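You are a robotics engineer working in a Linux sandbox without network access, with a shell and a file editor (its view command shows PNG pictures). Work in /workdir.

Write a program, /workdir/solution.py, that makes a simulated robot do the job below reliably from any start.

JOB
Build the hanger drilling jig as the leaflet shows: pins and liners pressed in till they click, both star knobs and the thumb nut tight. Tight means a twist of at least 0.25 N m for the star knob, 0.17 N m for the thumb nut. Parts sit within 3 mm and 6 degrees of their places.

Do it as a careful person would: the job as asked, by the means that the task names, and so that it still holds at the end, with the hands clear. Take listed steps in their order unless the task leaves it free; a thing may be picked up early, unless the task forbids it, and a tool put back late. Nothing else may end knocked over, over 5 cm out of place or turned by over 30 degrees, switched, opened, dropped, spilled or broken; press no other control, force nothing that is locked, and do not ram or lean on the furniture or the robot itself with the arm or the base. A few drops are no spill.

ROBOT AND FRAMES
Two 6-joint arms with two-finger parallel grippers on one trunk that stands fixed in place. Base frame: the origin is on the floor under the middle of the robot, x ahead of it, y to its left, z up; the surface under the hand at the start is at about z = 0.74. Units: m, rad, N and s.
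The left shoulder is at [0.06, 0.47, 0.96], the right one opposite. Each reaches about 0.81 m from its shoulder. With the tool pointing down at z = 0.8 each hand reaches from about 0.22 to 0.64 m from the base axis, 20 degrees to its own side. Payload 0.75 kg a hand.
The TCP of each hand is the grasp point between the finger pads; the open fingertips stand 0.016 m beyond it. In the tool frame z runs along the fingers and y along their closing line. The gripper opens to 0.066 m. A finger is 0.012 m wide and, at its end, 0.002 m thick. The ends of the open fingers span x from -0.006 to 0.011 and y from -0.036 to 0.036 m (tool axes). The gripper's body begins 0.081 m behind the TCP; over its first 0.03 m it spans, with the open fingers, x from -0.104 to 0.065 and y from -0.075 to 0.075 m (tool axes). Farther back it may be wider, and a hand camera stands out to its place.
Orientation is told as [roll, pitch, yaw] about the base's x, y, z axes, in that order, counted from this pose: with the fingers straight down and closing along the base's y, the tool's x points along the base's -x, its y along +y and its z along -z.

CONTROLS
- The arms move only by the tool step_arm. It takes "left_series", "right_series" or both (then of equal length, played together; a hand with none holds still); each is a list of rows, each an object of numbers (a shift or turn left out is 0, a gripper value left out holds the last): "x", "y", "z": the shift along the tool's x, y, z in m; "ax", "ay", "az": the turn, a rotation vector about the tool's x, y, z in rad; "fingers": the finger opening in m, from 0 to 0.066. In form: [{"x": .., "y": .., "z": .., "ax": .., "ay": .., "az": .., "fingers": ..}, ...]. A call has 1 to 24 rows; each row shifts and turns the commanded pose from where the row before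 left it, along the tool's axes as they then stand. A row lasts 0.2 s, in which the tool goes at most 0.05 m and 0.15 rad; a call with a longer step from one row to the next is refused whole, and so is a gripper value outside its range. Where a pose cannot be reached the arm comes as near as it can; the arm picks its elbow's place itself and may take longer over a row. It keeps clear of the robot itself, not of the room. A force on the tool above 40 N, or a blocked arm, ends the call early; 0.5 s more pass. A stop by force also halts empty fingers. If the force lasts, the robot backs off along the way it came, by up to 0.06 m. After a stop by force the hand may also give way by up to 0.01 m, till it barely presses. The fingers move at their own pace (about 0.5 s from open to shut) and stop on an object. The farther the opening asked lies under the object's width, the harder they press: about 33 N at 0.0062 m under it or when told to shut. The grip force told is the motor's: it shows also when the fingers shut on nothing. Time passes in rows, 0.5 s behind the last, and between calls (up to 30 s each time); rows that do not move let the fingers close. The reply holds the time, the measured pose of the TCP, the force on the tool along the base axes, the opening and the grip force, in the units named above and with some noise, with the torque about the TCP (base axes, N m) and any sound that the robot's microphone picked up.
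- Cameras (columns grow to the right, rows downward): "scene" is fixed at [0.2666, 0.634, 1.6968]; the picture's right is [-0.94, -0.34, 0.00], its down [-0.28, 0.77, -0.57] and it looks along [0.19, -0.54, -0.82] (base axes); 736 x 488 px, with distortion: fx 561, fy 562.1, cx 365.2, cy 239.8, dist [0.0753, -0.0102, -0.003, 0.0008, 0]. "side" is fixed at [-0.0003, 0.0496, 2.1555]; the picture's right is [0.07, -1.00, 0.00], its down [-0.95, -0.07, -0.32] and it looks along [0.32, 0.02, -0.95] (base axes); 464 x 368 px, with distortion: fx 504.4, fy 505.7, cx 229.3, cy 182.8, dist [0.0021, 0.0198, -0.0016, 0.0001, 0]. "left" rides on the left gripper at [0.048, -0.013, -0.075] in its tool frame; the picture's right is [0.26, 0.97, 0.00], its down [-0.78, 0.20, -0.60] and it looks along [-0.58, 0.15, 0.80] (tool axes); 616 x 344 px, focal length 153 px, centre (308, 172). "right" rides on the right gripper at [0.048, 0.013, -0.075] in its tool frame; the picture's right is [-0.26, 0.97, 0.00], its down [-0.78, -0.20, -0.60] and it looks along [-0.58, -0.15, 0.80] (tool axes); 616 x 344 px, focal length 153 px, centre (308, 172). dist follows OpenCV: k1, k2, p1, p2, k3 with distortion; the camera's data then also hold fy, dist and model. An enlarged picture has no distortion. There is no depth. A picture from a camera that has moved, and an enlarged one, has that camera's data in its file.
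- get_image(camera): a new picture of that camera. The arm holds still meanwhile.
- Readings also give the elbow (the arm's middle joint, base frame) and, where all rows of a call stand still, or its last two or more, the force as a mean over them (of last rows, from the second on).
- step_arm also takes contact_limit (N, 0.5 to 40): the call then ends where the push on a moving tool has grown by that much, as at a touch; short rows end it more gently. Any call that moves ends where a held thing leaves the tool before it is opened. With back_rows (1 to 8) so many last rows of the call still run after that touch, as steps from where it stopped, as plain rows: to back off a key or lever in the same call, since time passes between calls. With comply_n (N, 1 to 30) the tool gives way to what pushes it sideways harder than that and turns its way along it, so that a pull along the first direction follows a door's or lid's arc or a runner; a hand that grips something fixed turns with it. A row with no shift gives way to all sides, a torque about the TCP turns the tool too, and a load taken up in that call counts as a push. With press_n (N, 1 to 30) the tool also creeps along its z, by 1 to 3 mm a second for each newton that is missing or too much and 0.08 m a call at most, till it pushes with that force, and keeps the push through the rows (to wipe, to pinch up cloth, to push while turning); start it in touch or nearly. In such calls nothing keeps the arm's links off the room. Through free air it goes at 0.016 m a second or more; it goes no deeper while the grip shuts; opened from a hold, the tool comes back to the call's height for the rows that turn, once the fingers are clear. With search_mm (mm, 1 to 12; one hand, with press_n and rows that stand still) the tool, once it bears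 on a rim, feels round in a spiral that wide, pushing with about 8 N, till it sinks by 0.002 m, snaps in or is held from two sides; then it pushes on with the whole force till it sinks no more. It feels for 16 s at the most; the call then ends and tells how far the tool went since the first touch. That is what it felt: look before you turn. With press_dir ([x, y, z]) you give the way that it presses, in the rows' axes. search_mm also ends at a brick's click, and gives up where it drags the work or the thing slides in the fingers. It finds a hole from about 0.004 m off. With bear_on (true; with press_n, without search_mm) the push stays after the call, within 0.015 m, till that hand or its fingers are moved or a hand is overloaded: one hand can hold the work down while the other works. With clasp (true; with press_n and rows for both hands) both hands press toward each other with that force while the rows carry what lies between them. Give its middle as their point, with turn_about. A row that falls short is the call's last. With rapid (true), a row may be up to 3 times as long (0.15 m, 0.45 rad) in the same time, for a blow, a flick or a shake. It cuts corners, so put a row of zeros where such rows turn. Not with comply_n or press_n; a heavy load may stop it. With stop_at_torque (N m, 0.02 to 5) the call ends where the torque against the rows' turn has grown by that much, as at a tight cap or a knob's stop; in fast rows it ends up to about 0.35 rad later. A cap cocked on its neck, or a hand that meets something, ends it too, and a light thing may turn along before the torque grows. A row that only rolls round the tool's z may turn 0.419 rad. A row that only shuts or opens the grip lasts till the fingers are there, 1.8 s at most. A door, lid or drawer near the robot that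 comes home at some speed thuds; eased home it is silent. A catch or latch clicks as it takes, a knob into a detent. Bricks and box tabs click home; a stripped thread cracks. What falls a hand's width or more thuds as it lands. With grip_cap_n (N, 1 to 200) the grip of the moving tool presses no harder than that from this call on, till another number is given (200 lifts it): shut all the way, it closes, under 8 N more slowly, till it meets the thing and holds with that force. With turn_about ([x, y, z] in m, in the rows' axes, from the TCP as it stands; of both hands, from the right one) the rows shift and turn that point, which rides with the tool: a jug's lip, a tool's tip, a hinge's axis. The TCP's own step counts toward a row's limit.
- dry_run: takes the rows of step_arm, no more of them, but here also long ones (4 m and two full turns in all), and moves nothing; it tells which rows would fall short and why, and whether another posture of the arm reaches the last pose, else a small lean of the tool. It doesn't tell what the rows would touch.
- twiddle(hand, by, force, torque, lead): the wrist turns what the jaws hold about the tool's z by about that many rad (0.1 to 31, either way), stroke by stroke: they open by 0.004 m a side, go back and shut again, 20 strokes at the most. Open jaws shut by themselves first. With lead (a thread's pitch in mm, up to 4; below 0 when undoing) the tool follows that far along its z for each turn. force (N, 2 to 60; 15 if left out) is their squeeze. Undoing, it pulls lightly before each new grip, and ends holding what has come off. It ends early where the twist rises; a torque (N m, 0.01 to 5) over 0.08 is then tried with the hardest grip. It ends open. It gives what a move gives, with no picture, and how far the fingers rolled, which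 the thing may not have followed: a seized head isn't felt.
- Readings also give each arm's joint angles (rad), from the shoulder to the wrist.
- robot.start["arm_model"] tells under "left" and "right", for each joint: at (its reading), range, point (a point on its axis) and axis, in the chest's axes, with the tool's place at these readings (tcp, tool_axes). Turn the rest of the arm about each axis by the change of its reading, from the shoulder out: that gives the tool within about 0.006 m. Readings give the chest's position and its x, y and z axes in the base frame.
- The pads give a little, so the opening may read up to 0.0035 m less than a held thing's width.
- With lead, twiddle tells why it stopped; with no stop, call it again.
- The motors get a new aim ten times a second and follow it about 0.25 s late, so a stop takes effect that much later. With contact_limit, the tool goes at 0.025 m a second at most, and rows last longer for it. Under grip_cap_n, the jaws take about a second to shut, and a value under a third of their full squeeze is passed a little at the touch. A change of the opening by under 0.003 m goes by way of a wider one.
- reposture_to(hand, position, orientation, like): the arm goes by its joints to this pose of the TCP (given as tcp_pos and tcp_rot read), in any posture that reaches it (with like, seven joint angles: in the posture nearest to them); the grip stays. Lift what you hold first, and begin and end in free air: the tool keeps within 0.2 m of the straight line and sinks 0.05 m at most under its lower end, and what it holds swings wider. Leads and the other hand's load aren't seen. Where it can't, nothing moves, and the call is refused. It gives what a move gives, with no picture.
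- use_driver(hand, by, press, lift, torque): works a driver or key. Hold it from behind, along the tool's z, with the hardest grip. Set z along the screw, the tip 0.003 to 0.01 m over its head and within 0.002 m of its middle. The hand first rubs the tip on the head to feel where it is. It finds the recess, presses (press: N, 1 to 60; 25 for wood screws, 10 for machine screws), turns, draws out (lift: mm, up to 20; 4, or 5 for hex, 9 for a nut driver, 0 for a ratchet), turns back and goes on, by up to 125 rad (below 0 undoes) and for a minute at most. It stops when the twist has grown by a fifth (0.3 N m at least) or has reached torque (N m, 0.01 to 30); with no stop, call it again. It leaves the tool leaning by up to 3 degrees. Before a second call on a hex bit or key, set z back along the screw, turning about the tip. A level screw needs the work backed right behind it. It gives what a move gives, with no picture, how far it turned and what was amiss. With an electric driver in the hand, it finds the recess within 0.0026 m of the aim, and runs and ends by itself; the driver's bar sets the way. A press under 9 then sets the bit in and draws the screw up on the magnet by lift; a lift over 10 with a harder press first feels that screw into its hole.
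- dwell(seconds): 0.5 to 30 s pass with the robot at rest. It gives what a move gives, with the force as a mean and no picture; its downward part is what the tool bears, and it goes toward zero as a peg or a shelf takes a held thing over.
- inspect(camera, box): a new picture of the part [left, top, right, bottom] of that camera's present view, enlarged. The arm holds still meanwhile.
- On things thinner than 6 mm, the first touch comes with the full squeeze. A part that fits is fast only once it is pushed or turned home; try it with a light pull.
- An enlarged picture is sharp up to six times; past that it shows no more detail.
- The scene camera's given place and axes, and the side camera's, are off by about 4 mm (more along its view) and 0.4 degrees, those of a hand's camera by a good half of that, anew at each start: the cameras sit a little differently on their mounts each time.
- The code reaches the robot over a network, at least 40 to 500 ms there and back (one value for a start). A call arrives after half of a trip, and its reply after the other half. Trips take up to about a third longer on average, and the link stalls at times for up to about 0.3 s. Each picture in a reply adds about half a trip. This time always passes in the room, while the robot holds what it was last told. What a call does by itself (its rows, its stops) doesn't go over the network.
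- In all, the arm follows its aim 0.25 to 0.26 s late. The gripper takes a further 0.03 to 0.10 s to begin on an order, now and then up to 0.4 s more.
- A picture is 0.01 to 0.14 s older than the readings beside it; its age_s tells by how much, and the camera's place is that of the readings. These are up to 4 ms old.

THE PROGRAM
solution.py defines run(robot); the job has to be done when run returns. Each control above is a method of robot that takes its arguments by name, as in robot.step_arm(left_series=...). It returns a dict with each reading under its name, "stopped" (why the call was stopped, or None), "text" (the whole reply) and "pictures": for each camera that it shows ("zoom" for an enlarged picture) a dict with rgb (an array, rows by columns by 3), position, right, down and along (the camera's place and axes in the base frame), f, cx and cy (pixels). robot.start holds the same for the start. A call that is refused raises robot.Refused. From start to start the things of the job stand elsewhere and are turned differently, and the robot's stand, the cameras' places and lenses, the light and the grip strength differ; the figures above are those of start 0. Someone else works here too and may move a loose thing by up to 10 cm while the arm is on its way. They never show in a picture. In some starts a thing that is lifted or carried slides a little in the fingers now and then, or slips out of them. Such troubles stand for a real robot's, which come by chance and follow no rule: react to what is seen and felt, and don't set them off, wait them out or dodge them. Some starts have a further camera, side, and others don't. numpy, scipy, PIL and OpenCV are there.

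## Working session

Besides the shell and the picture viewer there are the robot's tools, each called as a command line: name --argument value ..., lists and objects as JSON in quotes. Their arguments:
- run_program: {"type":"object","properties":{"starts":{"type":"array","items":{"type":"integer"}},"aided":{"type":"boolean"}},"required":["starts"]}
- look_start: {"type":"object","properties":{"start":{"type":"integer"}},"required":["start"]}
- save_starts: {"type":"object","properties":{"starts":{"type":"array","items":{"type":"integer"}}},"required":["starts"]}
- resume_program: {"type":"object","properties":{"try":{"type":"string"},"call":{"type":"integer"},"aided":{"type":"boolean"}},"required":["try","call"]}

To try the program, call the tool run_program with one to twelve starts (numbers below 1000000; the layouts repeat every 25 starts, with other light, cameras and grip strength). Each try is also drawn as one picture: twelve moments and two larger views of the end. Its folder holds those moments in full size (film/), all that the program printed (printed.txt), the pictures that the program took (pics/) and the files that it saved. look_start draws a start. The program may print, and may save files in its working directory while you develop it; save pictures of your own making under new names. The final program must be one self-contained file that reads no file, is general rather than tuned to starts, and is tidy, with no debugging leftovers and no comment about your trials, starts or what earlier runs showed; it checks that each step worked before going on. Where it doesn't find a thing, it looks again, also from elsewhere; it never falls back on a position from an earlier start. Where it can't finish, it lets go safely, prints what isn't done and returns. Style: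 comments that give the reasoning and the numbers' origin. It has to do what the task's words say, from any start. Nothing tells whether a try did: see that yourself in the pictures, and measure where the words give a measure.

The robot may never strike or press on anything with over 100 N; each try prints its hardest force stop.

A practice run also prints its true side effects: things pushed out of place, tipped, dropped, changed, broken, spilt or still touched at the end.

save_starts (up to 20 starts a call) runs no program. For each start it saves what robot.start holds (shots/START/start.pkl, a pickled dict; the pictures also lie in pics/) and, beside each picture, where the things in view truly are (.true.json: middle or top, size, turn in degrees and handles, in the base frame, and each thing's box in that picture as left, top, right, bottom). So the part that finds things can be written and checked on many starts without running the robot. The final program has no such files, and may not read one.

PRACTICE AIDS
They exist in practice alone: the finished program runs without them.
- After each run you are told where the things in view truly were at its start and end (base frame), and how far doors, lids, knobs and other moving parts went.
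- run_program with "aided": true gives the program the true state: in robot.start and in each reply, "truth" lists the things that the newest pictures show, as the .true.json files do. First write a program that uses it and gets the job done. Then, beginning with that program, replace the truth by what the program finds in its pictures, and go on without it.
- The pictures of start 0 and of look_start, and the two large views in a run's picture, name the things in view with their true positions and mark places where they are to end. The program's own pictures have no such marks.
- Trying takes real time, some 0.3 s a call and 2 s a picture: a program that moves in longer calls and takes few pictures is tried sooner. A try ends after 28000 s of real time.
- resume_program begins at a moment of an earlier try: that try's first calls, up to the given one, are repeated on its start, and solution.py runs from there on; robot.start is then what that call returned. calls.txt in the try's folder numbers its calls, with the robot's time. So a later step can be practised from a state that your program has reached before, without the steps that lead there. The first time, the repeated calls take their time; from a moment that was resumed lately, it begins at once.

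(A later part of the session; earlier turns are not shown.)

```bash
cd /workdir && ls -la . src dev runs | head -100 && wc -l src/*.py dev/*.py && cat src/a_geom.py src/b_shapes.py src/c_parts.py
```

```text
.:
total 88
drwxr-xr-x  8 agent agent  4096 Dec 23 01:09 .
drwxr-xr-x 22 root  root   4096 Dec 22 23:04 ..
drwxr-xr-x  2 agent agent  4096 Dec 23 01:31 dev
drwxr-xr-x  2 agent agent  4096 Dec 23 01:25 pics
drwxr-xr-x 19 agent agent  4096 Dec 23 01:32 runs
drwxr-xr-x 22 agent agent  4096 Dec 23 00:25 shots
-rw-r--r--  1 agent agent 56544 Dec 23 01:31 solution.py
drwxr-xr-x  2 agent agent  4096 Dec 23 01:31 src
drwxr-xr-x  3 agent agent  4096 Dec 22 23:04 start0

dev:
total 68
drwxr-xr-x 2 agent agent  4096 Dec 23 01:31 .
drwxr-xr-x 8 agent agent  4096 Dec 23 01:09 ..
-rw-r--r-- 1 agent agent  1953 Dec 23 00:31 base0.py
-rw-r--r-- 1 agent agent   600 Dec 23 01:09 build.py
-rw-r--r-- 1 agent agent  2071 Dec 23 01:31 common.py
-rw-r--r-- 1 agent agent  1870 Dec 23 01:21 dims.py
-rw-r--r-- 1 agent agent   448 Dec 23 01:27 fake.py
-rw-r--r-- 1 agent agent   645 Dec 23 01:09 h.py
-rw-r--r-- 1 agent agent  2276 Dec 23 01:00 head.py
-rw-r--r-- 1 agent agent  2096 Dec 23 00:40 kin.py
-rw-r--r-- 1 agent agent  1488 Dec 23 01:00 models.py
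-rw-r--r-- 1 agent agent  2101 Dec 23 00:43 util.py
-rw-r--r-- 1 agent agent 10214 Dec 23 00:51 vis.py
-rw-r--r-- 1 agent agent  2538 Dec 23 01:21 x1.py
-rw-r--r-- 1 agent agent  1563 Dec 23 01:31 x2.py

runs:
total 76
drwxr-xr-x 19 agent agent 4096 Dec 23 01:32 .
drwxr-xr-x  8 agent agent 4096 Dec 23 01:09 ..
drwxr-xr-x  4 agent agent 4096 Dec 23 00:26 002_start0
drwxr-xr-x  4 agent agent 4096 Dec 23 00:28 003_start0
drwxr-xr-x  4 agent agent 4096 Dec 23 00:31 004_start0
drwxr-xr-x  4 agent agent 4096 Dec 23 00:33 005_start0
drwxr-xr-x  4 agent agent 4096 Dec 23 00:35 006_start0
drwxr-xr-x  4 agent agent 4096 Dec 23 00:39 007_start0
drwxr-xr-x  4 agent agent 4096 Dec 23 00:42 008_start0
drwxr-xr-x  4 agent agent 4096 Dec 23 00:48 009_start2
drwxr-xr-x  4 agent agent 4096 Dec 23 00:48 009_start8
drwxr-xr-x  4 agent agent 4096 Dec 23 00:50 010_start0
drwxr-xr-x  4 agent agent 4096 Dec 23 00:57 011_start2
drwxr-xr-x  4 agent agent 4096 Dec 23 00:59 012_start2
drwxr-xr-x  4 agent agent 4096 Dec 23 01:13 013_start18
drwxr-xr-x  4 agent agent 4096 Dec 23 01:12 013_start2
drwxr-xr-x  4 agent agent 4096 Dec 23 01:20 014_start2
drwxr-xr-x  4 agent agent 4096 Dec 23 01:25 015_start2
drwxr-xr-x  4 agent agent 4096 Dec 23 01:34 016_start2

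src:
total 80
drwxr-xr-x 2 agent agent  4096 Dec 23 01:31 .
drwxr-xr-x 8 agent agent  4096 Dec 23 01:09 ..
-rw-r--r-- 1 agent agent  2325 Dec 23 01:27 a_geom.py
-rw-r--r-- 1 agent agent  6383 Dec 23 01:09 b_shapes.py
-rw-r--r-- 1 agent agent  5583 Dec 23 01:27 c_parts.py
-rw-r--r-- 1 agent agent  8529 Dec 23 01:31 d_vision.py
-rw-r--r-- 1 agent agent 11734 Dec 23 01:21 e_arm.py
-rw-r--r-- 1 agent agent  4103 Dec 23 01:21 f_room.py
-rw-r--r-- 1 agent agent  2713 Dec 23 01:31 g_setup.py
-rw-r--r-- 1 agent agent  6181 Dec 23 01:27 h_plan.py
-rw-r--r-- 1 agent agent  4908 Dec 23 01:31 k_job.py
   79 src/a_geom.py
  143 src/b_shapes.py
   99 src/c_parts.py
  161 src/d_vision.py
  239 src/e_arm.py
   78 src/f_room.py
   59 src/g_setup.py
  120 src/h_plan.py
   98 src/k_job.py
   44 dev/base0.py
   12 dev/build.py
   32 dev/common.py
   28 dev/dims.py
    6 dev/fake.py
   12 dev/h.py
   38 dev/head.py
   41 dev/kin.py
   14 dev/models.py
   41 dev/util.py
  191 dev/vis.py
   35 dev/x1.py
   25 dev/x2.py
 1595 total
"""Builds the hanger drilling jig.

The arms read their own pose some millimetres and degrees wrong, so each first calibrates itself
against the jig's base with its hand camera. Every thing is a small solid model whose outline is
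fitted to the edges in a picture. That finds the parts, tells how a part sits in the fingers and
checks that it has come to its place. Poses are 4 x 4 matrices, in metres; sizes are given in mm.
"""
import functools
import itertools
import pickle, time  #DBG

import cv2
import numpy as np
from numpy.linalg import inv, norm
from scipy.ndimage import binary_erosion
from scipy.optimize import least_squares
from scipy.spatial import ConvexHull
from scipy.spatial.transform import Rotation

MM = 1e-3
DEG = np.pi / 180
TABLE = 0.74
X, Y, Z = 0, 1, 2


# ---------------------------------------------------------------- poses

def pose(place=(0, 0, 0), axes=np.eye(3)):
    T = np.eye(4)
    T[:3, :3], T[:3, 3] = axes, place
    return T


def shift(x=0, y=0, z=0):
    return pose((x, y, z))


def turn(axis, angle):
    """The turn about a coordinate axis; an array of angles gives an array of poses."""
    T = np.zeros(np.shape(angle) + (4, 4)) + np.eye(4)
    i, j = (axis + 1) % 3, (axis + 2) % 3
    T[..., i, i] = T[..., j, j] = np.cos(angle)
    T[..., j, i] = np.sin(angle)
    T[..., i, j] = -np.sin(angle)
    return T


def apply(T, points):
    return points @ np.swapaxes(T[..., :3, :3], -1, -2) + (T[:3, 3] if T.ndim == 2 else T[..., None, :3, 3])


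def nudge(T, step):
    """T shifted by step[:3] and turned about its own origin by step[3:], along the outer axes."""
    return pose(T[:3, 3] + step[:3], cv2.Rodrigues(np.asarray(step[3:], float))[0] @ T[:3, :3])


def gap(A, B):
    """The step that nudges B to A."""
    return np.r_[A[:3, 3] - B[:3, 3], Rotation.from_matrix(A[:3, :3] @ B[:3, :3].T).as_rotvec()]


def spread(*mm_and_degrees):
    return np.array(mm_and_degrees) * [MM, MM, MM, DEG, DEG, DEG]


def wrap(angle, period=2 * np.pi):
    return (angle + period / 2) % period - period / 2


def grid(*axes):
    return np.stack(np.meshgrid(*axes, indexing='ij'), -1)


DOWN = turn(Y, np.pi)


def leaning(yaw, lean):
    """The tool's axes with level jaws and the fingers leaning from straight down towards yaw."""
    return turn(Z, yaw) @ turn(Y, -lean) @ DOWN


# ---------------------------------------------------------------- solid models

class Box:
    def __init__(self, length, width, bottom, top, x=0, y=0):
        self.middle = np.array([x, y, (bottom + top) / 2]) * MM
        self.half = np.array([length, width, top - bottom]) * MM / 2

    def depth(self, points):
        """About how deep the points lie inside; negative outside."""
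        d = self.half - np.abs(points - self.middle)
        return np.minimum(np.minimum(d[..., 0], d[..., 1]), d[..., 2])

    def creases(self):
        """For each edge: points on it, its direction and two directions across it."""
        for k in range(3):
            along, a, b = np.roll(np.eye(3), -k, 0)
            n = int(self.half[k] / MM + 1.3)
            line = np.outer((np.arange(n) + 0.5) / n * 2 - 1, along)
            for i, j in itertools.product((-1, 1), repeat=2):
                yield np.broadcast_arrays(self.middle + (line + i * a + j * b) * self.half, along, a, b)

    def limbs(self, eye):
        return []


class Rod:
    """An upright cylinder with chamfers below and above; lobes make it a star of five."""

    def __init__(self, diameter, bottom, top, chamfers=(0, 0), x=0, y=0, lobes=0):
        r, (low, high) = diameter / 2, chamfers
        profile = [(r - low, bottom)] * (low > 0) + [(r, bottom + low), (r, top - high)]
        self.r, self.z = np.array(profile + [(r - high, top)] * (high > 0)).T * MM
        self.foot, self.lobes = np.array([x, y, 0]) * MM, lobes * MM

    def depth(self, points):
        x, y, z = np.moveaxis(points - self.foot, -1, 0)
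        r = np.interp(z, self.z, self.r)
        if self.lobes:
            r = r + self.lobes * np.cos(5 * np.arctan2(y, x))
        return np.minimum(r - np.hypot(x, y), np.minimum(z - self.z[0], self.z[-1] - z))

    def creases(self):
        n = 12 * int(self.r.max() / MM / 3 + 1.6)
        a = np.arange(n)[:, None] * 2 * np.pi / n
        out, round_ = np.c_[np.cos(a), np.sin(a), 0 * a], np.c_[-np.sin(a), np.cos(a), 0 * a]
        for r, z in zip(self.r, self.z):
            r = r + self.lobes * np.cos(5 * a)
            along = round_ * r - out * 5 * self.lobes * np.sin(5 * a)
            yield np.broadcast_arrays(self.foot + out * r + [0, 0, z], along, out, np.eye(3)[Z])

    def limbs(self, eye):
        """Points on the two upright lines where the wall turns away from the eye."""
        x, y, _ = eye - self.foot
        r = self.r.max()
        if self.lobes or np.hypot(x, y) <= r:
            return []
        low, high = self.z[self.r == r]
        n = int((high - low) / MM / 1.5 + 0.8)
        heights = np.outer(low + (high - low) * (np.arange(n) + 0.5) / n, [0, 0, 1])
        angles = np.arctan2(y, x) + np.arccos(r / np.hypot(x, y)) * np.array([-1, 1])
        return [self.foot + heights + [r * np.cos(a), r * np.sin(a), 0] for a in angles]


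class Shape:
    """Bodies, less cuts, plus posts that stand in the cuts."""

    def __init__(self, bodies, cuts=(), posts=()):
        self.bodies, self.cuts, self.posts = bodies, cuts, posts
        creases = [c for b in (*bodies, *cuts, *posts) for c in b.creases()]
        points, along, a, b = map(np.vstack, zip(*creases))
        # A crease is real where the solid fills neither none, half nor all of a ring round it.
        ring = (np.arange(8) + 0.5) * np.pi / 4
        inside = sum(self.depth(points + 0.3 * MM * (np.cos(t) * a + np.sin(t) * b)) > 0 for t in ring)
        self.points, self.along = points[inside % 4 > 0], along[inside % 4 > 0]
        self.low, self.high = self.points.min(0), self.points.max(0)
        self.all_points = points  #DBG

    def depth(self, points):
        d = np.max([b.depth(points) for b in self.bodies], 0)
        for b in self.cuts:
            d = np.minimum(d, -b.depth(points))
        for b in self.posts:
            d = np.maximum(d, b.depth(points))
        return d

    def edges(self, eye):
        points = np.vstack([self.points] + [p for b in (*self.bodies, *self.posts) for p in b.limbs(eye)])
        return points, np.vstack([self.along, np.tile([0, 0, 1], (len(points) - len(self.points), 1))])

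    def hides(self, points, eye):
        """Which points lie behind the shape; each ray is sampled within the bounding box."""
        rays = eye - points + 1e-9
        a, b = (self.low - points) / rays, (self.high - points) / rays
        near, far = np.minimum(a, b).max(1).clip(0), np.maximum(a, b).min(1).clip(None, 1)
        hidden = far > near
        if hidden.any():
            t = near[hidden, None] + (far - near)[hidden, None] * np.linspace(0.1, 1, 24) ** 2
            samples = points[hidden, None] + t[..., None] * rays[hidden, None]
            hidden[hidden] = (self.depth(samples) > 0.12 * MM).any(1)
        return hidden


class Group:
    """Shapes with their poses, taken as one rigid thing."""

    def __init__(self, members):
        self.members = members

    def edges(self, eye):
        found = [(s.edges(apply(inv(T), eye)), T) for s, T in self.members]
        return (np.vstack([apply(T, points) for (points, _), T in found]),
                np.vstack([along @ T[:3, :3].T for (_, along), T in found]))

    def hides(self, points, eye):
        hidden = np.zeros(len(points), bool)
        for shape, T in self.members:
            back = inv(T)
            hidden[~hidden] = shape.hides(apply(back, points[~hidden]), apply(back, eye))
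        return hidden


class Convex:
    def __init__(self, corners):
        self.planes = ConvexHull(corners).equations

    def hides(self, points, eye):
        a = points @ self.planes[:, :3].T + self.planes[:, 3]
        b = self.planes[:, :3] @ eye + self.planes[:, 3]
        t = a / (a - b + 1e-12)
        return np.where(b < a, t, 0).max(1).clip(0) < np.where(b > a, t, 1).min(1).clip(None, 1)


def finger_shapes(opening):
    """The fingers in the tool's frame, a little too large, as what blocks the hand camera's view."""
    sections = [(-2.5, 12.5, -1.5, 4.5, 17), (-22, 23, 3, 28, -38), (-29, 31, 4, 30, -52), (-29, 31, 4, 30, -70)]
    shapes = []
    for side in (-1, 1):
        rings = [np.array([(x, side * (opening / 2 / MM + y), z) for x in (x0, x1) for y in (y0, y1)]) * MM
                 for x0, x1, y0, y1, z in sections]
        shapes += [(Convex(np.vstack(piece)), np.eye(4)) for piece in (rings[:2], rings[1:])]
    return Group(shapes)


# ---------------------------------------------------------------- the kit, as measured in close-up pictures

def skin(shape, step=1.5 * MM):
    """Points all over a shape's surface."""
    points = grid(*(np.linspace(a + 1e-4, b - 1e-4, int((b - a) / step) + 2) for a, b in zip(shape.low, shape.high)))
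    inside = shape.depth(points) > 0
    return points[inside & ~binary_erosion(inside)]


class Kind:
    """A sort of part, upright, with its origin under its middle.

    ways: in how many turns about its axis it looks the same (0: it is round).
    grips: where the pads may take it, best first: (height, width, turns of the closing line from y).
    rests: how else it can lie on a table, as turns (axis, degrees).
    reversible: it looks the same upside down.
    """

    def __init__(self, name, colour, shape, ways=0, grips=(), rests=(), reversible=False):
        self.name, self.colour, self.shape, self.ways, self.grips = name, colour, shape, ways, grips
        self.skin = skin(shape)
        self.middle = np.array([0, 0, shape.high[2] / 2])
        self.radius = norm(shape.points - self.middle, axis=1).max()
        rests = [turn(axis, angle * DEG) @ shift(*-self.middle) for axis, angle in [(X, 0), *rests]]
        self.rests = [shift(z=-apply(T, shape.points)[:, 2].min()) @ T for T in rests]
        self.spins = turn(Z, np.arange(ways or 24) * 2 * np.pi / (ways or 24))
        flipped = self.spins @ shift(*2 * self.middle) @ turn(X, np.pi)
        self.twins = np.vstack([self.spins, flipped]) if reversible else self.spins


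BOTH = (-1, 1)
BASE = Kind('base', 'steel', Shape(
    [Box(170, 230, 0.5, 17.6)] + [Rod(8, 17, 18.5, x=i * 73, y=j * 103) for i in BOTH for j in BOTH],
    [Box(131.5, 41.3, 6, 17.6), Box(34, 74, 6, 17.6)] + [Box(61.6, 27.6, 15, 17.6, y=j * 85) for j in BOTH]
    + [Rod(10, 3, 17.6, x=70, y=j * 45) for j in BOTH],
    [Rod(9.8, 10, 92.5, (0, 1), y=j * 85) for j in BOTH]))
RACK = Kind('rack', 'wood', Shape(
    [Box(160, 102, 0, 28)], [Rod(d, 8, 28, x=x, y=j * 30) for x, d in ((-58, 21), (0, 14.5), (58, 10)) for j in BOTH]), 1)

ACROSS = [np.eye(4)]
ENDWISE = [turn(X, k * np.pi / 2) for k in BOTH]
PIN = Kind('stop pin', 'steel', Shape([Rod(10, 0, 11.5, (1, 0)), Rod(16, 11.5, 40, (0.6, 1))]),
           0, [(29, 16, ACROSS), (22, 16, ACROSS)], [(Y, 90), (Y, 180)])
STRIP = Kind('backing strip', 'wood', Shape([Box(130, 39.8, 0.4, 11.6)]),
             2, [(7, 40, ACROSS), (8.5, 40, ACROSS), (6, 12, ENDWISE)], [(X, 90)], True)
RISER = Kind('riser', 'blue', Shape([Box(60, 26, 0, 48.5)], [Rod(11.6, 0, 48.5)]),
             2, [(35, 26, ACROSS), (24, 26, ACROSS), (24, 48.5, ENDWISE)], [(X, 90), (Y, 90)], True)
# The plate hangs level from its own stud, which the jaws can take from any side.
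PLATE = Kind('guide plate', 'red', Shape(
    [Box(50, 200, 0.3, 11.6), Box(140, 50, 0.3, 11.6)],
    [Box(41.3, 21.2, 9, 11.6)] + [Rod(11, 0.3, 11.6, y=j * 85) for j in BOTH] + [Rod(20, 0.3, 11.6, x=j * 45) for j in BOTH],
    [Rod(5.4, 9, 35.8, (0, 0.6))]), 2, [(22, 6, turn(Z, np.arange(0, 180, 15) * DEG))])
WASHER = Kind('washer', 'steel', Shape([Rod(25, 0, 8, (0.7, 0.7))], [Rod(10.8, 0, 8)]),
              0, [(6.5, 25, ACROSS), (8.3, 25, ACROSS), (4, 25, ACROSS)], [(Y, 90)], True)
# A star knob is held between a lobe and the hollow opposite.
KNOB = Kind('star knob', 'black', Shape([Rod(22, 0, 16), Rod(38.5, 16, 28, (0, 2), lobes=1.8)]),
            5, [(22, 38.5, [shift(1.8 * MM) @ turn(Z, k * np.pi / 2) for k in BOTH])], [(Y, 90), (Y, 180)])
LINER = Kind('liner', 'brass', Shape([Rod(19.9, 0, 12.2, (0.8, 0)), Rod(26, 12.2, 19.7, (0, 0.7))], [Rod(14.3, 0, 19.7)]),
             0, [(18.5, 26, ACROSS), (20.3, 26, ACROSS), (16, 26, ACROSS)], [(Y, 90), (Y, 76), (Y, 180)])
BUSHING = Kind('bushing', 'steel', Shape(
    [Rod(14.1, 0, 19.3, (0.8, 0)), Rod(32, 19.3, 23, (0, 0.7)), Rod(23.8, 23, 37, (0, 0.7))], [Rod(9, 0, 37)]),
    0, [(31.5, 24, ACROSS), (21, 32, ACROSS)], [(Y, 106), (Y, 180)])
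KEEPER = Kind('keeper bar', 'yellow', Shape([Box(39.7, 20, 0, 16.1), Box(64, 20, 16.1, 20.9)], [Rod(7.1, 0, 20.9)]),
              2, [(13, 20, ACROSS), (10.5, 21, ENDWISE)], [(X, 90), (Y, 180)])
NUT = Kind('thumb nut', 'brass', Shape([Rod(18.5, 0, 8), Rod(25, 8, 17.8, (0, 0.7))], [Rod(6.4, 0, 17.8)]),
           0, [(13, 25, ACROSS)], [(Y, 90), (Y, 180)])
KINDS = [PIN, STRIP, RISER, PLATE, WASHER, KNOB, LINER, BUSHING, KEEPER, NUT]


class Place:
    """Where a part belongs, relative to the base. It goes the last depth (mm) down a hole or a stud."""

    def __init__(self, kind, x, y, z, depth):
        self.kind, self.T, self.depth = kind, shift(x * MM, y * MM, z * MM), depth * MM


# The leaflet's steps; within one, the order is free. The studs end 92.5 mm over the table, the
# risers at 63.5 mm, the plate at 75.5 mm and its own stud at 99.3 mm.
STEPS = [[Place(PIN, 70, j * 45, 6.5, 11.5) for j in BOTH] + [Place(STRIP, 0, 0, 6, 12)],
         [Place(RISER, 0, j * 85, 15, 77.5) for j in BOTH],
         [Place(PLATE, 0, 0, 63.5, 29)],
         [Place(WASHER, 0, j * 85, 75.5, 17) for j in BOTH],
         [Place(KNOB, 0, j * 85, 83.5, 9) for j in BOTH],
         [Place(LINER, j * 45, 0, 63.3, 12.2) for j in BOTH],
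         [Place(BUSHING, j * 45, 0, 63.7, 19.3) for j in BOTH],
         [Place(KEEPER, 0, 0, 72.5, 26.8)],
         [Place(NUT, 0, 0, 93.4, 5.9)]]
SCREWED, PRESSED = (KNOB, NUT), (PIN, LINER)


class Part:
    def __init__(self, kind, T):
        self.kind, self.T, self.place = kind, T, None

    @property
    def middle(self):
        return apply(self.T, self.kind.middle)
```

```bash
cd /workdir && cat src/d_vision.py
```

```text
# ---------------------------------------------------------------- fitting outlines to pictures

class View:
    """A picture without distortion, its camera's pose and the things that block its sight."""

    def __init__(self, picture):
        self.rgb, self.f = picture['rgb'], picture['f']
        self.centre = np.array([picture['cx'], picture['cy']]) - 0.5
        self.size = np.array(self.rgb.shape[1::-1])
        u, _, v = np.linalg.svd(np.transpose([picture[k] for k in ('right', 'down', 'along')]))
        self.T = pose(picture['position'], u @ v)
        self.blockers = []  # (shape, pose in the camera's frame)
        # In logarithms, an edge has the same strength in any light.
        self.log = cv2.GaussianBlur(np.log(self.rgb.astype(np.float32) + 25), (0, 0), 0.8)
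        self.maps = {}

    def pixel(self, points):
        c = (points - self.T[:3, 3]) @ self.T[:3, :3]
        return self.f * c[..., :2] / np.maximum(c[..., 2:], 1e-3) + self.centre

    def sees(self, points, others=()):
        uv = self.pixel(points)
        seen = ((uv > 2) & (uv < self.size - 3)).all(-1)
        front = Group([(shape, self.T @ T) for shape, T in self.blockers] + list(others))
        seen[seen] = ~front.hides(points[seen], self.T[:3, 3])
        return seen

    def outline(self, shape, T, others=()):
        """The shape's visible edge points, with their pixels and the normals there."""
        points, along = shape.edges(apply(inv(T), self.T[:3, 3]))
        points, along = apply(T, points), along @ T[:3, :3].T
        seen = self.sees(points, [(shape, T), *others])
        points, along = points[seen], along[seen]
        uv = self.pixel(points)
        t = self.pixel(points + 1e-4 * along / norm(along, axis=1, keepdims=True)) - uv
        return points, uv, t[:, ::-1] * [-1, 1] / (norm(t, axis=1, keepdims=True) + 1e-9)

    def slopes(self, points, normals, origin):
        """How far each edge point's pixel moves along its normal as the thing is nudged."""
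        c = (points - self.T[:3, 3]) @ self.T[:3, :3]
        d = np.c_[normals, -(normals * c[:, :2]).sum(1) / c[:, 2]] * self.f / c[:, 2:] @ self.T[:3, :3].T
        return np.c_[d, np.cross(points - origin, d)]

    def edges_across(self, uv, normals, reach):
        """The strength (0 to 1) and offset of the edges met along each normal."""
        steps = np.arange(-reach - 2, reach + 3)
        line = 0
        for aside in (-1.5, 0, 1.5):
            at = (uv + aside * normals[:, ::-1] * [1, -1])[:, None] + steps[:, None] * normals[:, None]
            line = line + cv2.remap(self.log, at.astype(np.float32), None, cv2.INTER_LINEAR,
                                    borderMode=cv2.BORDER_REPLICATE) / 3
        change = (line[:, 2:] - line[:, :-2]) / 2
        grey = change.mean(-1)
        # Changes of colour count double: shadows make none.
        g = np.sqrt(grey ** 2 + 4 * ((change - grey[..., None]) ** 2).sum(-1))
        a, b, c = g[:, :-2], g[:, 1:-1], g[:, 2:]
        peak = (b > a) & (b >= c)
        offset = steps[2:-2] + np.where(peak, (a - c) / (2 * (a - 2 * b + c) - 1e-9), 0)
        return peak * b ** 2 / (b ** 2 + FAINT ** 2), offset

    def edge_maps(self, cell):
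        """Edge strength in eight directions, pooled over cells of that many pixels."""
        if cell not in self.maps:
            mix = np.float32([[1 / 3, 1 / 3, 1 / 3], [1.41, -1.41, 0], [0.82, 0.82, -1.63]])
            gx, gy = (cv2.Sobel(self.log, -1, *order, scale=1 / 8) @ mix.T for order in ((1, 0), (0, 1)))
            u, v = (gx * gx - gy * gy).sum(-1), 2 * (gx * gy).sum(-1)
            strength, double_angle = np.hypot(u, v), np.arctan2(v, u)
            strength /= strength + FAINT ** 2
            maps = []
            for k in range(8):
                e = cv2.blur(strength * np.maximum(np.cos(double_angle - k * np.pi / 4), 0) ** 2, (2, 2))
                e = cv2.dilate(e, np.ones((cell | 1, cell | 1), np.uint8))[cell // 2::cell, cell // 2::cell]
                maps.append(np.pad(cv2.GaussianBlur(e, (0, 0), 0.6), 1))
            self.maps[cell] = np.array(maps)
        return self.maps[cell]

    def agreement(self, uv, normals, cell):
        """The pooled edge strength at these pixels; nothing outside the picture."""
        maps = self.edge_maps(cell)
        u, v = np.moveaxis(np.clip(uv / cell + 1, 0, np.array(maps.shape[:0:-1]) - 1).astype(int), -1, 0)
        return maps[np.rint(np.arctan2(normals[:, 1], normals[:, 0]) / np.pi * 8).astype(int) % 8, v, u]


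FAINT = 0.025  # an edge of this slope, in log brightness a pixel, counts half: about twice the grain


class Fit:
    """Draws a shape's outline onto the edges in the views, starting at T.

    sigma tells how far it may lie from prior (or T), along the given axes. score is the share of
    the outline that ends on an edge, and weight the inverse covariance of the pose.
    """

    def __init__(self, views, shape, T, sigma, others=(), reaches=(12, 6, 4), prior=None, axes=np.eye(3)):
        prior = T if prior is None else prior
        frame = np.kron(np.eye(2), axes)
        belief = frame @ np.diag(sigma ** -2) @ frame.T
        self.T, self.score, self.weight, self.count = T, 0, belief, 0
        for reach in reaches:
            seen = [(view, *view.outline(shape, self.T, others)) for view in views]
            seen = [(view.slopes(points, normals, self.T[:3, 3]), *view.edges_across(uv, normals, reach))
                    for view, points, uv, normals in seen if len(points) >= 12]
            if not seen:
                return
            slopes, strength, offset = map(np.vstack, zip(*seen))
            step, strayed = np.zeros(6), gap(self.T, prior)
            # Each point is drawn to all edges near it at first, and in the end only to the nearest.
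            for blur in np.geomspace(reach / 2, max(reach / 10, 0.8), 8):
                miss = offset - (slopes @ step)[:, None]
                pull = strength * np.exp(-miss ** 2 / (2 * blur ** 2))
                total = pull.sum(1)
                # Neighbouring points share their errors, so four count as one.
                weighted = slopes.T * (total / (total + 0.3) / blur ** 2 / 4)
                self.weight = weighted @ slopes + belief
                force = weighted @ ((pull * miss).sum(1) / (total + 1e-9)) - belief @ (step + strayed)
                step = step + np.linalg.solve(self.weight, force)
            self.T = nudge(self.T, step)
        miss = offset - (slopes @ step)[:, None]
        self.score, self.count = (strength * np.exp(-miss ** 2 / (2 * 1.2 ** 2))).max(1).mean(), len(miss)


def sweep(views, shape, T, shifts, coarse, others=()):
    """How well the outline agrees with the edges for each shift of T, to within coarse metres."""
    total, count = np.zeros(len(shifts)), 0
    for view in views:
        points, _, normals = view.outline(shape, T, others)
        if len(points) >= 12:
            cell = int(np.clip(coarse * view.f / norm(points.mean(0) - view.T[:3, 3]), 2, 8))
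            every = len(points) // 150 + 1
            points, normals = points[::every], normals[::every]
            total += view.agreement(view.pixel(points + shifts[:, None]), normals, cell).sum(1)
            count += len(points)
    return total / max(count, 1)


def peaks(scores, shifts, apart, most):
    """The indices of the best scores whose shifts lie apart."""
    scores, found = scores.copy(), []
    while len(found) < most and scores.max() > 0:
        found.append(scores.argmax())
        scores[norm(shifts - shifts[found[-1]], axis=1) < apart] = 0
    return found


def level_shifts(reach, step):
    steps = np.arange(-reach, reach + step / 2, step)
    return grid(steps, steps, [0]).reshape(-1, 3)


def locate(views, shape, guesses, sigma, reach, step, others=(), most=3, axes=np.eye(3)):
    """The best fit among those that start within reach of a guessed pose, along the first two axes."""
    shifts, starts = level_shifts(reach, step) @ axes.T, []
    for T in guesses:
        scores = sweep(views, shape, T, shifts, step, others)
        starts += [(scores[k], shift(*shifts[k]) @ T) for k in peaks(scores, shifts, 2.5 * step, most)]
    starts = [start for _, start in sorted(starts, key=lambda s: -s[0])[:most]] or guesses[:1]
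    wide = int(np.clip(2 * step * views[0].f / norm(starts[0][:3, 3] - views[0].T[:3, 3]), 6, 24))
    return max((Fit(views, shape, start, sigma, others, (wide, wide // 2 + 2, 4), axes=axes) for start in starts),
               key=lambda fit: fit.score)
```

```bash
cd /workdir && cat src/e_arm.py
```

```text
# ---------------------------------------------------------------- the arms

# Link lengths and joint limits from robot.start['arm_model']; its third joint is a dummy.
ELBOW, FOREARM, HAND = (0.05955, 0, 0.3), 0.3, 0.1997
UPPER_ARM, STRAIGHT = norm(ELBOW), np.arctan2(ELBOW[0], ELBOW[2])
LIMITS = np.array([[-3.05, -1.81, STRAIGHT, -3.05, -1.83, -3.05], [3.05, 1.22, 3.10, 3.05, 2.19, 3.05]])
FULL_OPENING = 0.066


def shoulder(side):
    return shift(0.06, 0.47 * side, 0.96)


def forward(side, q):
    """The tool's pose at joint angles q; side is 1 for the left arm and -1 for the right."""
    q = np.moveaxis(q, -1, 0)
    return (shoulder(side) @ turn(Z, -side * q[0]) @ turn(Y, q[1]) @ shift(*ELBOW)
            @ turn(Y, q[2] - np.pi / 2) @ shift(FOREARM) @ turn(X, -side * q[3]) @ turn(Y, q[4])
            @ turn(X, -side * q[5]) @ shift(HAND) @ turn(Y, np.pi / 2))


def backward(side, T, like=np.zeros(6)):
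    """Joint angles for T, with the forearm's roll nearest to like. Beyond reach the elbow is straight."""
    x, y, z = np.moveaxis(T[..., :3, 3] - HAND * T[..., :3, 2] - shoulder(side)[:3, 3], -1, 0)
    bend = np.arccos(np.clip((x * x + y * y + z * z - UPPER_ARM ** 2 - FOREARM ** 2) / (2 * UPPER_ARM * FOREARM), -1, 1))
    swing = np.arctan2(y, x)
    raised = np.arctan2(np.hypot(x, y), z) - np.arctan2(FOREARM * np.sin(bend), UPPER_ARM + FOREARM * np.cos(bend))
    M = turn(Y, np.pi / 2 - raised - bend) @ turn(Z, -swing) @ T @ turn(Y, -np.pi / 2)
    roll, pitch = -side * np.arctan2(M[..., 1, 0], -M[..., 2, 0]), np.arccos(M[..., 0, 0].clip(-1, 1))
    twist = -side * np.arctan2(M[..., 0, 1], M[..., 0, 2])
    flip = np.abs(wrap(roll - like[..., 3])) > np.pi / 2
    return np.stack([-side * swing, raised - STRAIGHT, bend + STRAIGHT, wrap(roll + np.pi * flip),
                     np.where(flip, -pitch, pitch), wrap(twist + np.pi * flip)], -1)


def lever(q):
    """How far out from the shoulder the wrist is."""
    return UPPER_ARM * np.sin(q[..., 1] + STRAIGHT) + FOREARM * np.sin(q[..., 1] + q[..., 2])


class Slipped(Exception):
    """The held part has left the fingers."""


class Arm:
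    # What the readings leave out, and about how large it is: each joint's zero (6), the shoulder's
    # pose relative to the jig (6), the camera's seat on the hand (6) and the links' bending (3).
    DOUBT = np.r_[[0.05] * 6, spread(8, 8, 4, 0.3, 0.3, 1), spread(2.5, 2.5, 2.5, 0.25, 0.25, 0.25), [0.01] * 3]

    def __init__(self, robot, name):
        self.robot, self.name, self.side = robot, name, 1 if name == 'left' else -1
        self.errors, self.sightings, self.bias = np.zeros(len(self.DOUBT)), [], np.eye(4)
        self.heard = ''
        self.read(robot.start)
        self.command = forward(self.side, self.q)
        self.wide = View(robot.start['pictures'][name])
        self.seat = inv(self.command) @ self.wide.T

    def read(self, reply):
        own = {key[len(self.name) + 1:]: value for key, value in reply.items() if key.startswith(self.name)}
        T = pose(own['tcp_pos'], Rotation.from_euler('xyz', own['tcp_rot']).as_matrix()) @ DOWN
        self.q = backward(self.side, T, np.delete(own['joint angles'], 2))
        self.opening, self.stopped, self.text = own['width'], reply['stopped'], reply['text']
        self.force, self.torque = np.array(own['contact_force']), np.array(own['ft_torque'])
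        self.reply = reply  #DBG
        CLOCK[0] = reply['time_s']  #DBG

    # -- the calibrated model

    def bending(self, q, errors):
        """Each joint's error: its zero, and a part that grows with the weight on it."""
        load = np.stack([lever(q) - 0.45, np.sin(q[..., 1] + q[..., 2]) - 0.8,
                         np.sin(q[..., 1] + q[..., 2] + q[..., 4]) - 0.4], -1)
        return errors[:6] + load * errors[18:] @ np.eye(6)[[1, 2, 4]]

    def stand(self, errors):
        return nudge(shoulder(self.side), errors[6:12]) @ inv(shoulder(self.side))

    def model(self, q, errors):
        return self.stand(errors) @ forward(self.side, q + self.bending(q, errors))

    def joints(self, T, like=np.zeros(6)):
        """The angles that the arm reads when the tool truly is at T."""
        q = backward(self.side, inv(self.bias @ self.stand(self.errors)) @ T, like)
        return q - self.bending(q - self.errors[:6], self.errors)

    def hand_at(self, q):
        return self.bias @ self.model(q, self.errors)

    @property
    def hand(self):
        return self.hand_at(self.q)

    @property
    def mount(self):
        return nudge(self.seat, self.errors[12:18])

    def calibrate(self, view, known, fit):
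        """Adds a sighting of a thing whose pose is known, and refits the model to all sightings."""
        # However sharp the picture, the model itself is good to 0.3 mm and 0.1 degrees only.
        doubt = inv(fit.weight) + np.diag(spread(0.3, 0.3, 0.3, 0.1, 0.1, 0.1) ** 2)
        self.sightings.append((view.q, inv(view.T) @ fit.T, known, inv(np.linalg.cholesky(doubt))))
        q, seen, true, whiten = map(np.array, zip(*self.sightings))

        def misfit(scaled):
            errors = scaled * self.DOUBT
            T = self.model(q, errors) @ nudge(self.seat, errors[12:18]) @ seen
            turned = Rotation.from_matrix((T @ inv(true))[:, :3, :3]).as_rotvec()
            return np.r_[(whiten @ np.c_[(T - true)[:, :3, 3], turned][..., None]).ravel(), scaled]

        result = least_squares(misfit, self.errors / self.DOUBT, loss='soft_l1', f_scale=3)
        self.errors, self.bias = result.x * self.DOUBT, np.eye(4)
        self.misfit = misfit(result.x)[:-len(self.DOUBT)].reshape(-1, 6)  #DBG

    # -- the hand camera

    def look(self, point, radius):
        """An enlarged picture of what lies within radius of the point."""
        self.wide.T = self.hand @ self.mount
        uv = self.wide.pixel(point + radius * np.vstack([np.eye(3), -np.eye(3)]))
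        view = enlarge(self.robot, self.name, self.wide.size, uv)
        view.q = backward(self.side, view.T @ inv(self.seat), self.q)
        view.T = self.hand_at(view.q) @ self.mount
        view.blockers = [(finger_shapes(self.opening), inv(self.mount))]
        return view

    # -- moving

    def aim(self, q, was):
        """The command that brings the joints from was to q.

        Measured in free air: each joint comes to rest sag below its command, and friction stops it
        a further band short of that.
        """
        sag = np.array([0, 0.041 * lever(q), 0.011, -0.001, 0.001, 0])
        band = np.array([0.0035, 0.0265 * lever(q) + 0.001, 0.010, 0.003, 0.003, 0.006])
        return q - sag + band * np.clip((q - was) / [0.0005, 0.001, 0.001, 0.002, 0.002, 0.004], -1, 1)

    def swing(self, q, extra=0):
        """Goes by the joints to q."""
        aim = self.aim(q, self.q) + extra
        was = self.q  #DBG
        T = forward(self.side, aim)
        rpy = Rotation.from_matrix((T @ DOWN)[:3, :3]).as_euler('xyz')
        self.read(self.robot.reposture_to(hand=self.name, position=T[:3, 3].tolist(), orientation=rpy.tolist(),
                                          like=np.insert(aim, 2, 0).tolist()))
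        self.command = None if self.stopped else T
        note('swing', arm=self.name, was=was, want=q, aim=aim, got=self.q, force=self.force, torque=self.torque)  #DBG
        tell(self)  #DBG

    def rows(self, aims, opening=None):
        """Rows for step_arm through these commands, within its limits of 0.05 m and 0.15 rad a row."""
        if self.command is None:
            self.swing(self.q)
        rows = []
        for aim in aims:
            start, step = self.command, gap(forward(self.side, aim), self.command)
            n = int(max(norm(step[:3]) / 0.045, norm(step[3:]) / 0.145)) + 1
            for k in range(n):
                T = nudge(start, step * (k + 1) / n)
                row = dict(zip(('x', 'y', 'z', 'ax', 'ay', 'az'), gap(inv(self.command) @ T, np.eye(4)).tolist()))
                rows.append(row if opening is None else {**row, 'fingers': float(opening)})
                self.command = T
        return rows

    def play(self, rows, **options):
        for k in range(0, len(rows), 24):
            self.read(self.robot.step_arm(**{self.name + '_series': rows[k:k + 24]}, **options))
            tell(self)  #DBG
            if self.stopped or 'out of reach' in self.text:
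                self.command = None
                break

    def aims(self, poses, was):
        aims = []
        for T in poses:
            q = self.joints(T, was)
            aims.append(self.aim(q, was))
            was = q
        return aims

    def glide(self, T, pace=12 * MM, opening=None, **options):
        """Goes straight to T, by pace a row."""
        start, step = self.hand, gap(T, self.hand)
        n = int(max(norm(step[:3]) / pace, norm(step[3:]) / 0.12)) + 1
        poses = [nudge(start, step * (k + 1) / n) for k in range(n)]
        self.play(self.rows(self.aims(poses, self.q), opening), **options)

    def settle(self, T, within=0.5 * MM, tries=6):
        """Corrects the pose till the tool is that near to T sideways; height matters less."""
        q, extra, before = self.joints(T, self.q), 0, 0
        for _ in range(tries):
            off = gap(T, self.hand)
            if norm(off[:2]) < within and abs(off[2]) < 2 * within and norm(off[3:]) < 20 * within:
                break
            # A joint that stays short on the same side needs more than the usual push.
            short = q - self.q
            extra, before = np.where(short * before > 0, extra + short, 0), short
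            self.swing(q, extra)
        note('settle', tries=_, off=gap(T, self.hand))  #DBG

    def grip(self, opening, **options):
        self.play([{'fingers': float(opening)}], **options)


def enlarge(robot, camera, size, pixels):
    """The least enlargement, six times at most, of a camera's picture that holds these pixels."""
    low, high = pixels.min(0).clip(0, size), pixels.max(0).clip(0, size)
    span = size * max(((high - low) / size).max(), 1 / 6)
    corner = np.clip((low + high - span) / 2, 0, size - span)
    box = np.rint(np.r_[corner, corner + span]).astype(int).tolist()
    return View(robot.inspect(camera=camera, box=box)['pictures']['zoom'])
#DBG{

CLOCK, LOG, BEGAN = [0], [], time.time()
np.set_printoptions(precision=1, suppress=True, linewidth=200)
def say(*words): print('%6.1f' % CLOCK[0], *words)
def tell(arm):
    lines = [l for l in arm.text.splitlines() if not l.startswith(('left_', 'right_', 'chest', 'time_s', 'left joints', 'right joints', 'stops so far', 'stopped in'))]
    if lines or arm.stopped: say('   >>', arm.stopped, lines)
def note(tag, **data): LOG.append(dict(tag=tag, t=CLOCK[0], **data))
def mmdeg(g): return np.r_[g[:3] / MM, g[3:] / DEG]
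def pack(view):
    return dict(jpg=cv2.imencode('.jpg', view.rgb, [cv2.IMWRITE_JPEG_QUALITY, 97, cv2.IMWRITE_JPEG_SAMPLING_FACTOR, cv2.IMWRITE_JPEG_SAMPLING_FACTOR_444])[1], T=view.T, f=view.f, centre=view.centre, q=getattr(view, 'q', None),
                blockers=[([(m.planes) for m, _ in s.members] if isinstance(s, Group) else None, T) for s, T in view.blockers])
def unpack(d):
    v = View(dict(rgb=cv2.imdecode(d['jpg'], 1), f=d['f'], cx=d['centre'][0] + .5, cy=d['centre'][1] + .5, position=d['T'][:3, 3], right=d['T'][:3, 0], down=d['T'][:3, 1], along=d['T'][:3, 2]))
    v.q = d['q']
    for planes, T in d['blockers']:
        if planes is None: continue
        members = []
        for p in planes:
            c = Convex.__new__(Convex); c.planes = p; members.append((c, np.eye(4)))
        v.blockers.append((Group(members), T))
    return v
def dump(): pickle.dump(LOG, open('log.pkl', 'wb')); say('real seconds', round(time.time() - BEGAN))
#DBG}
```

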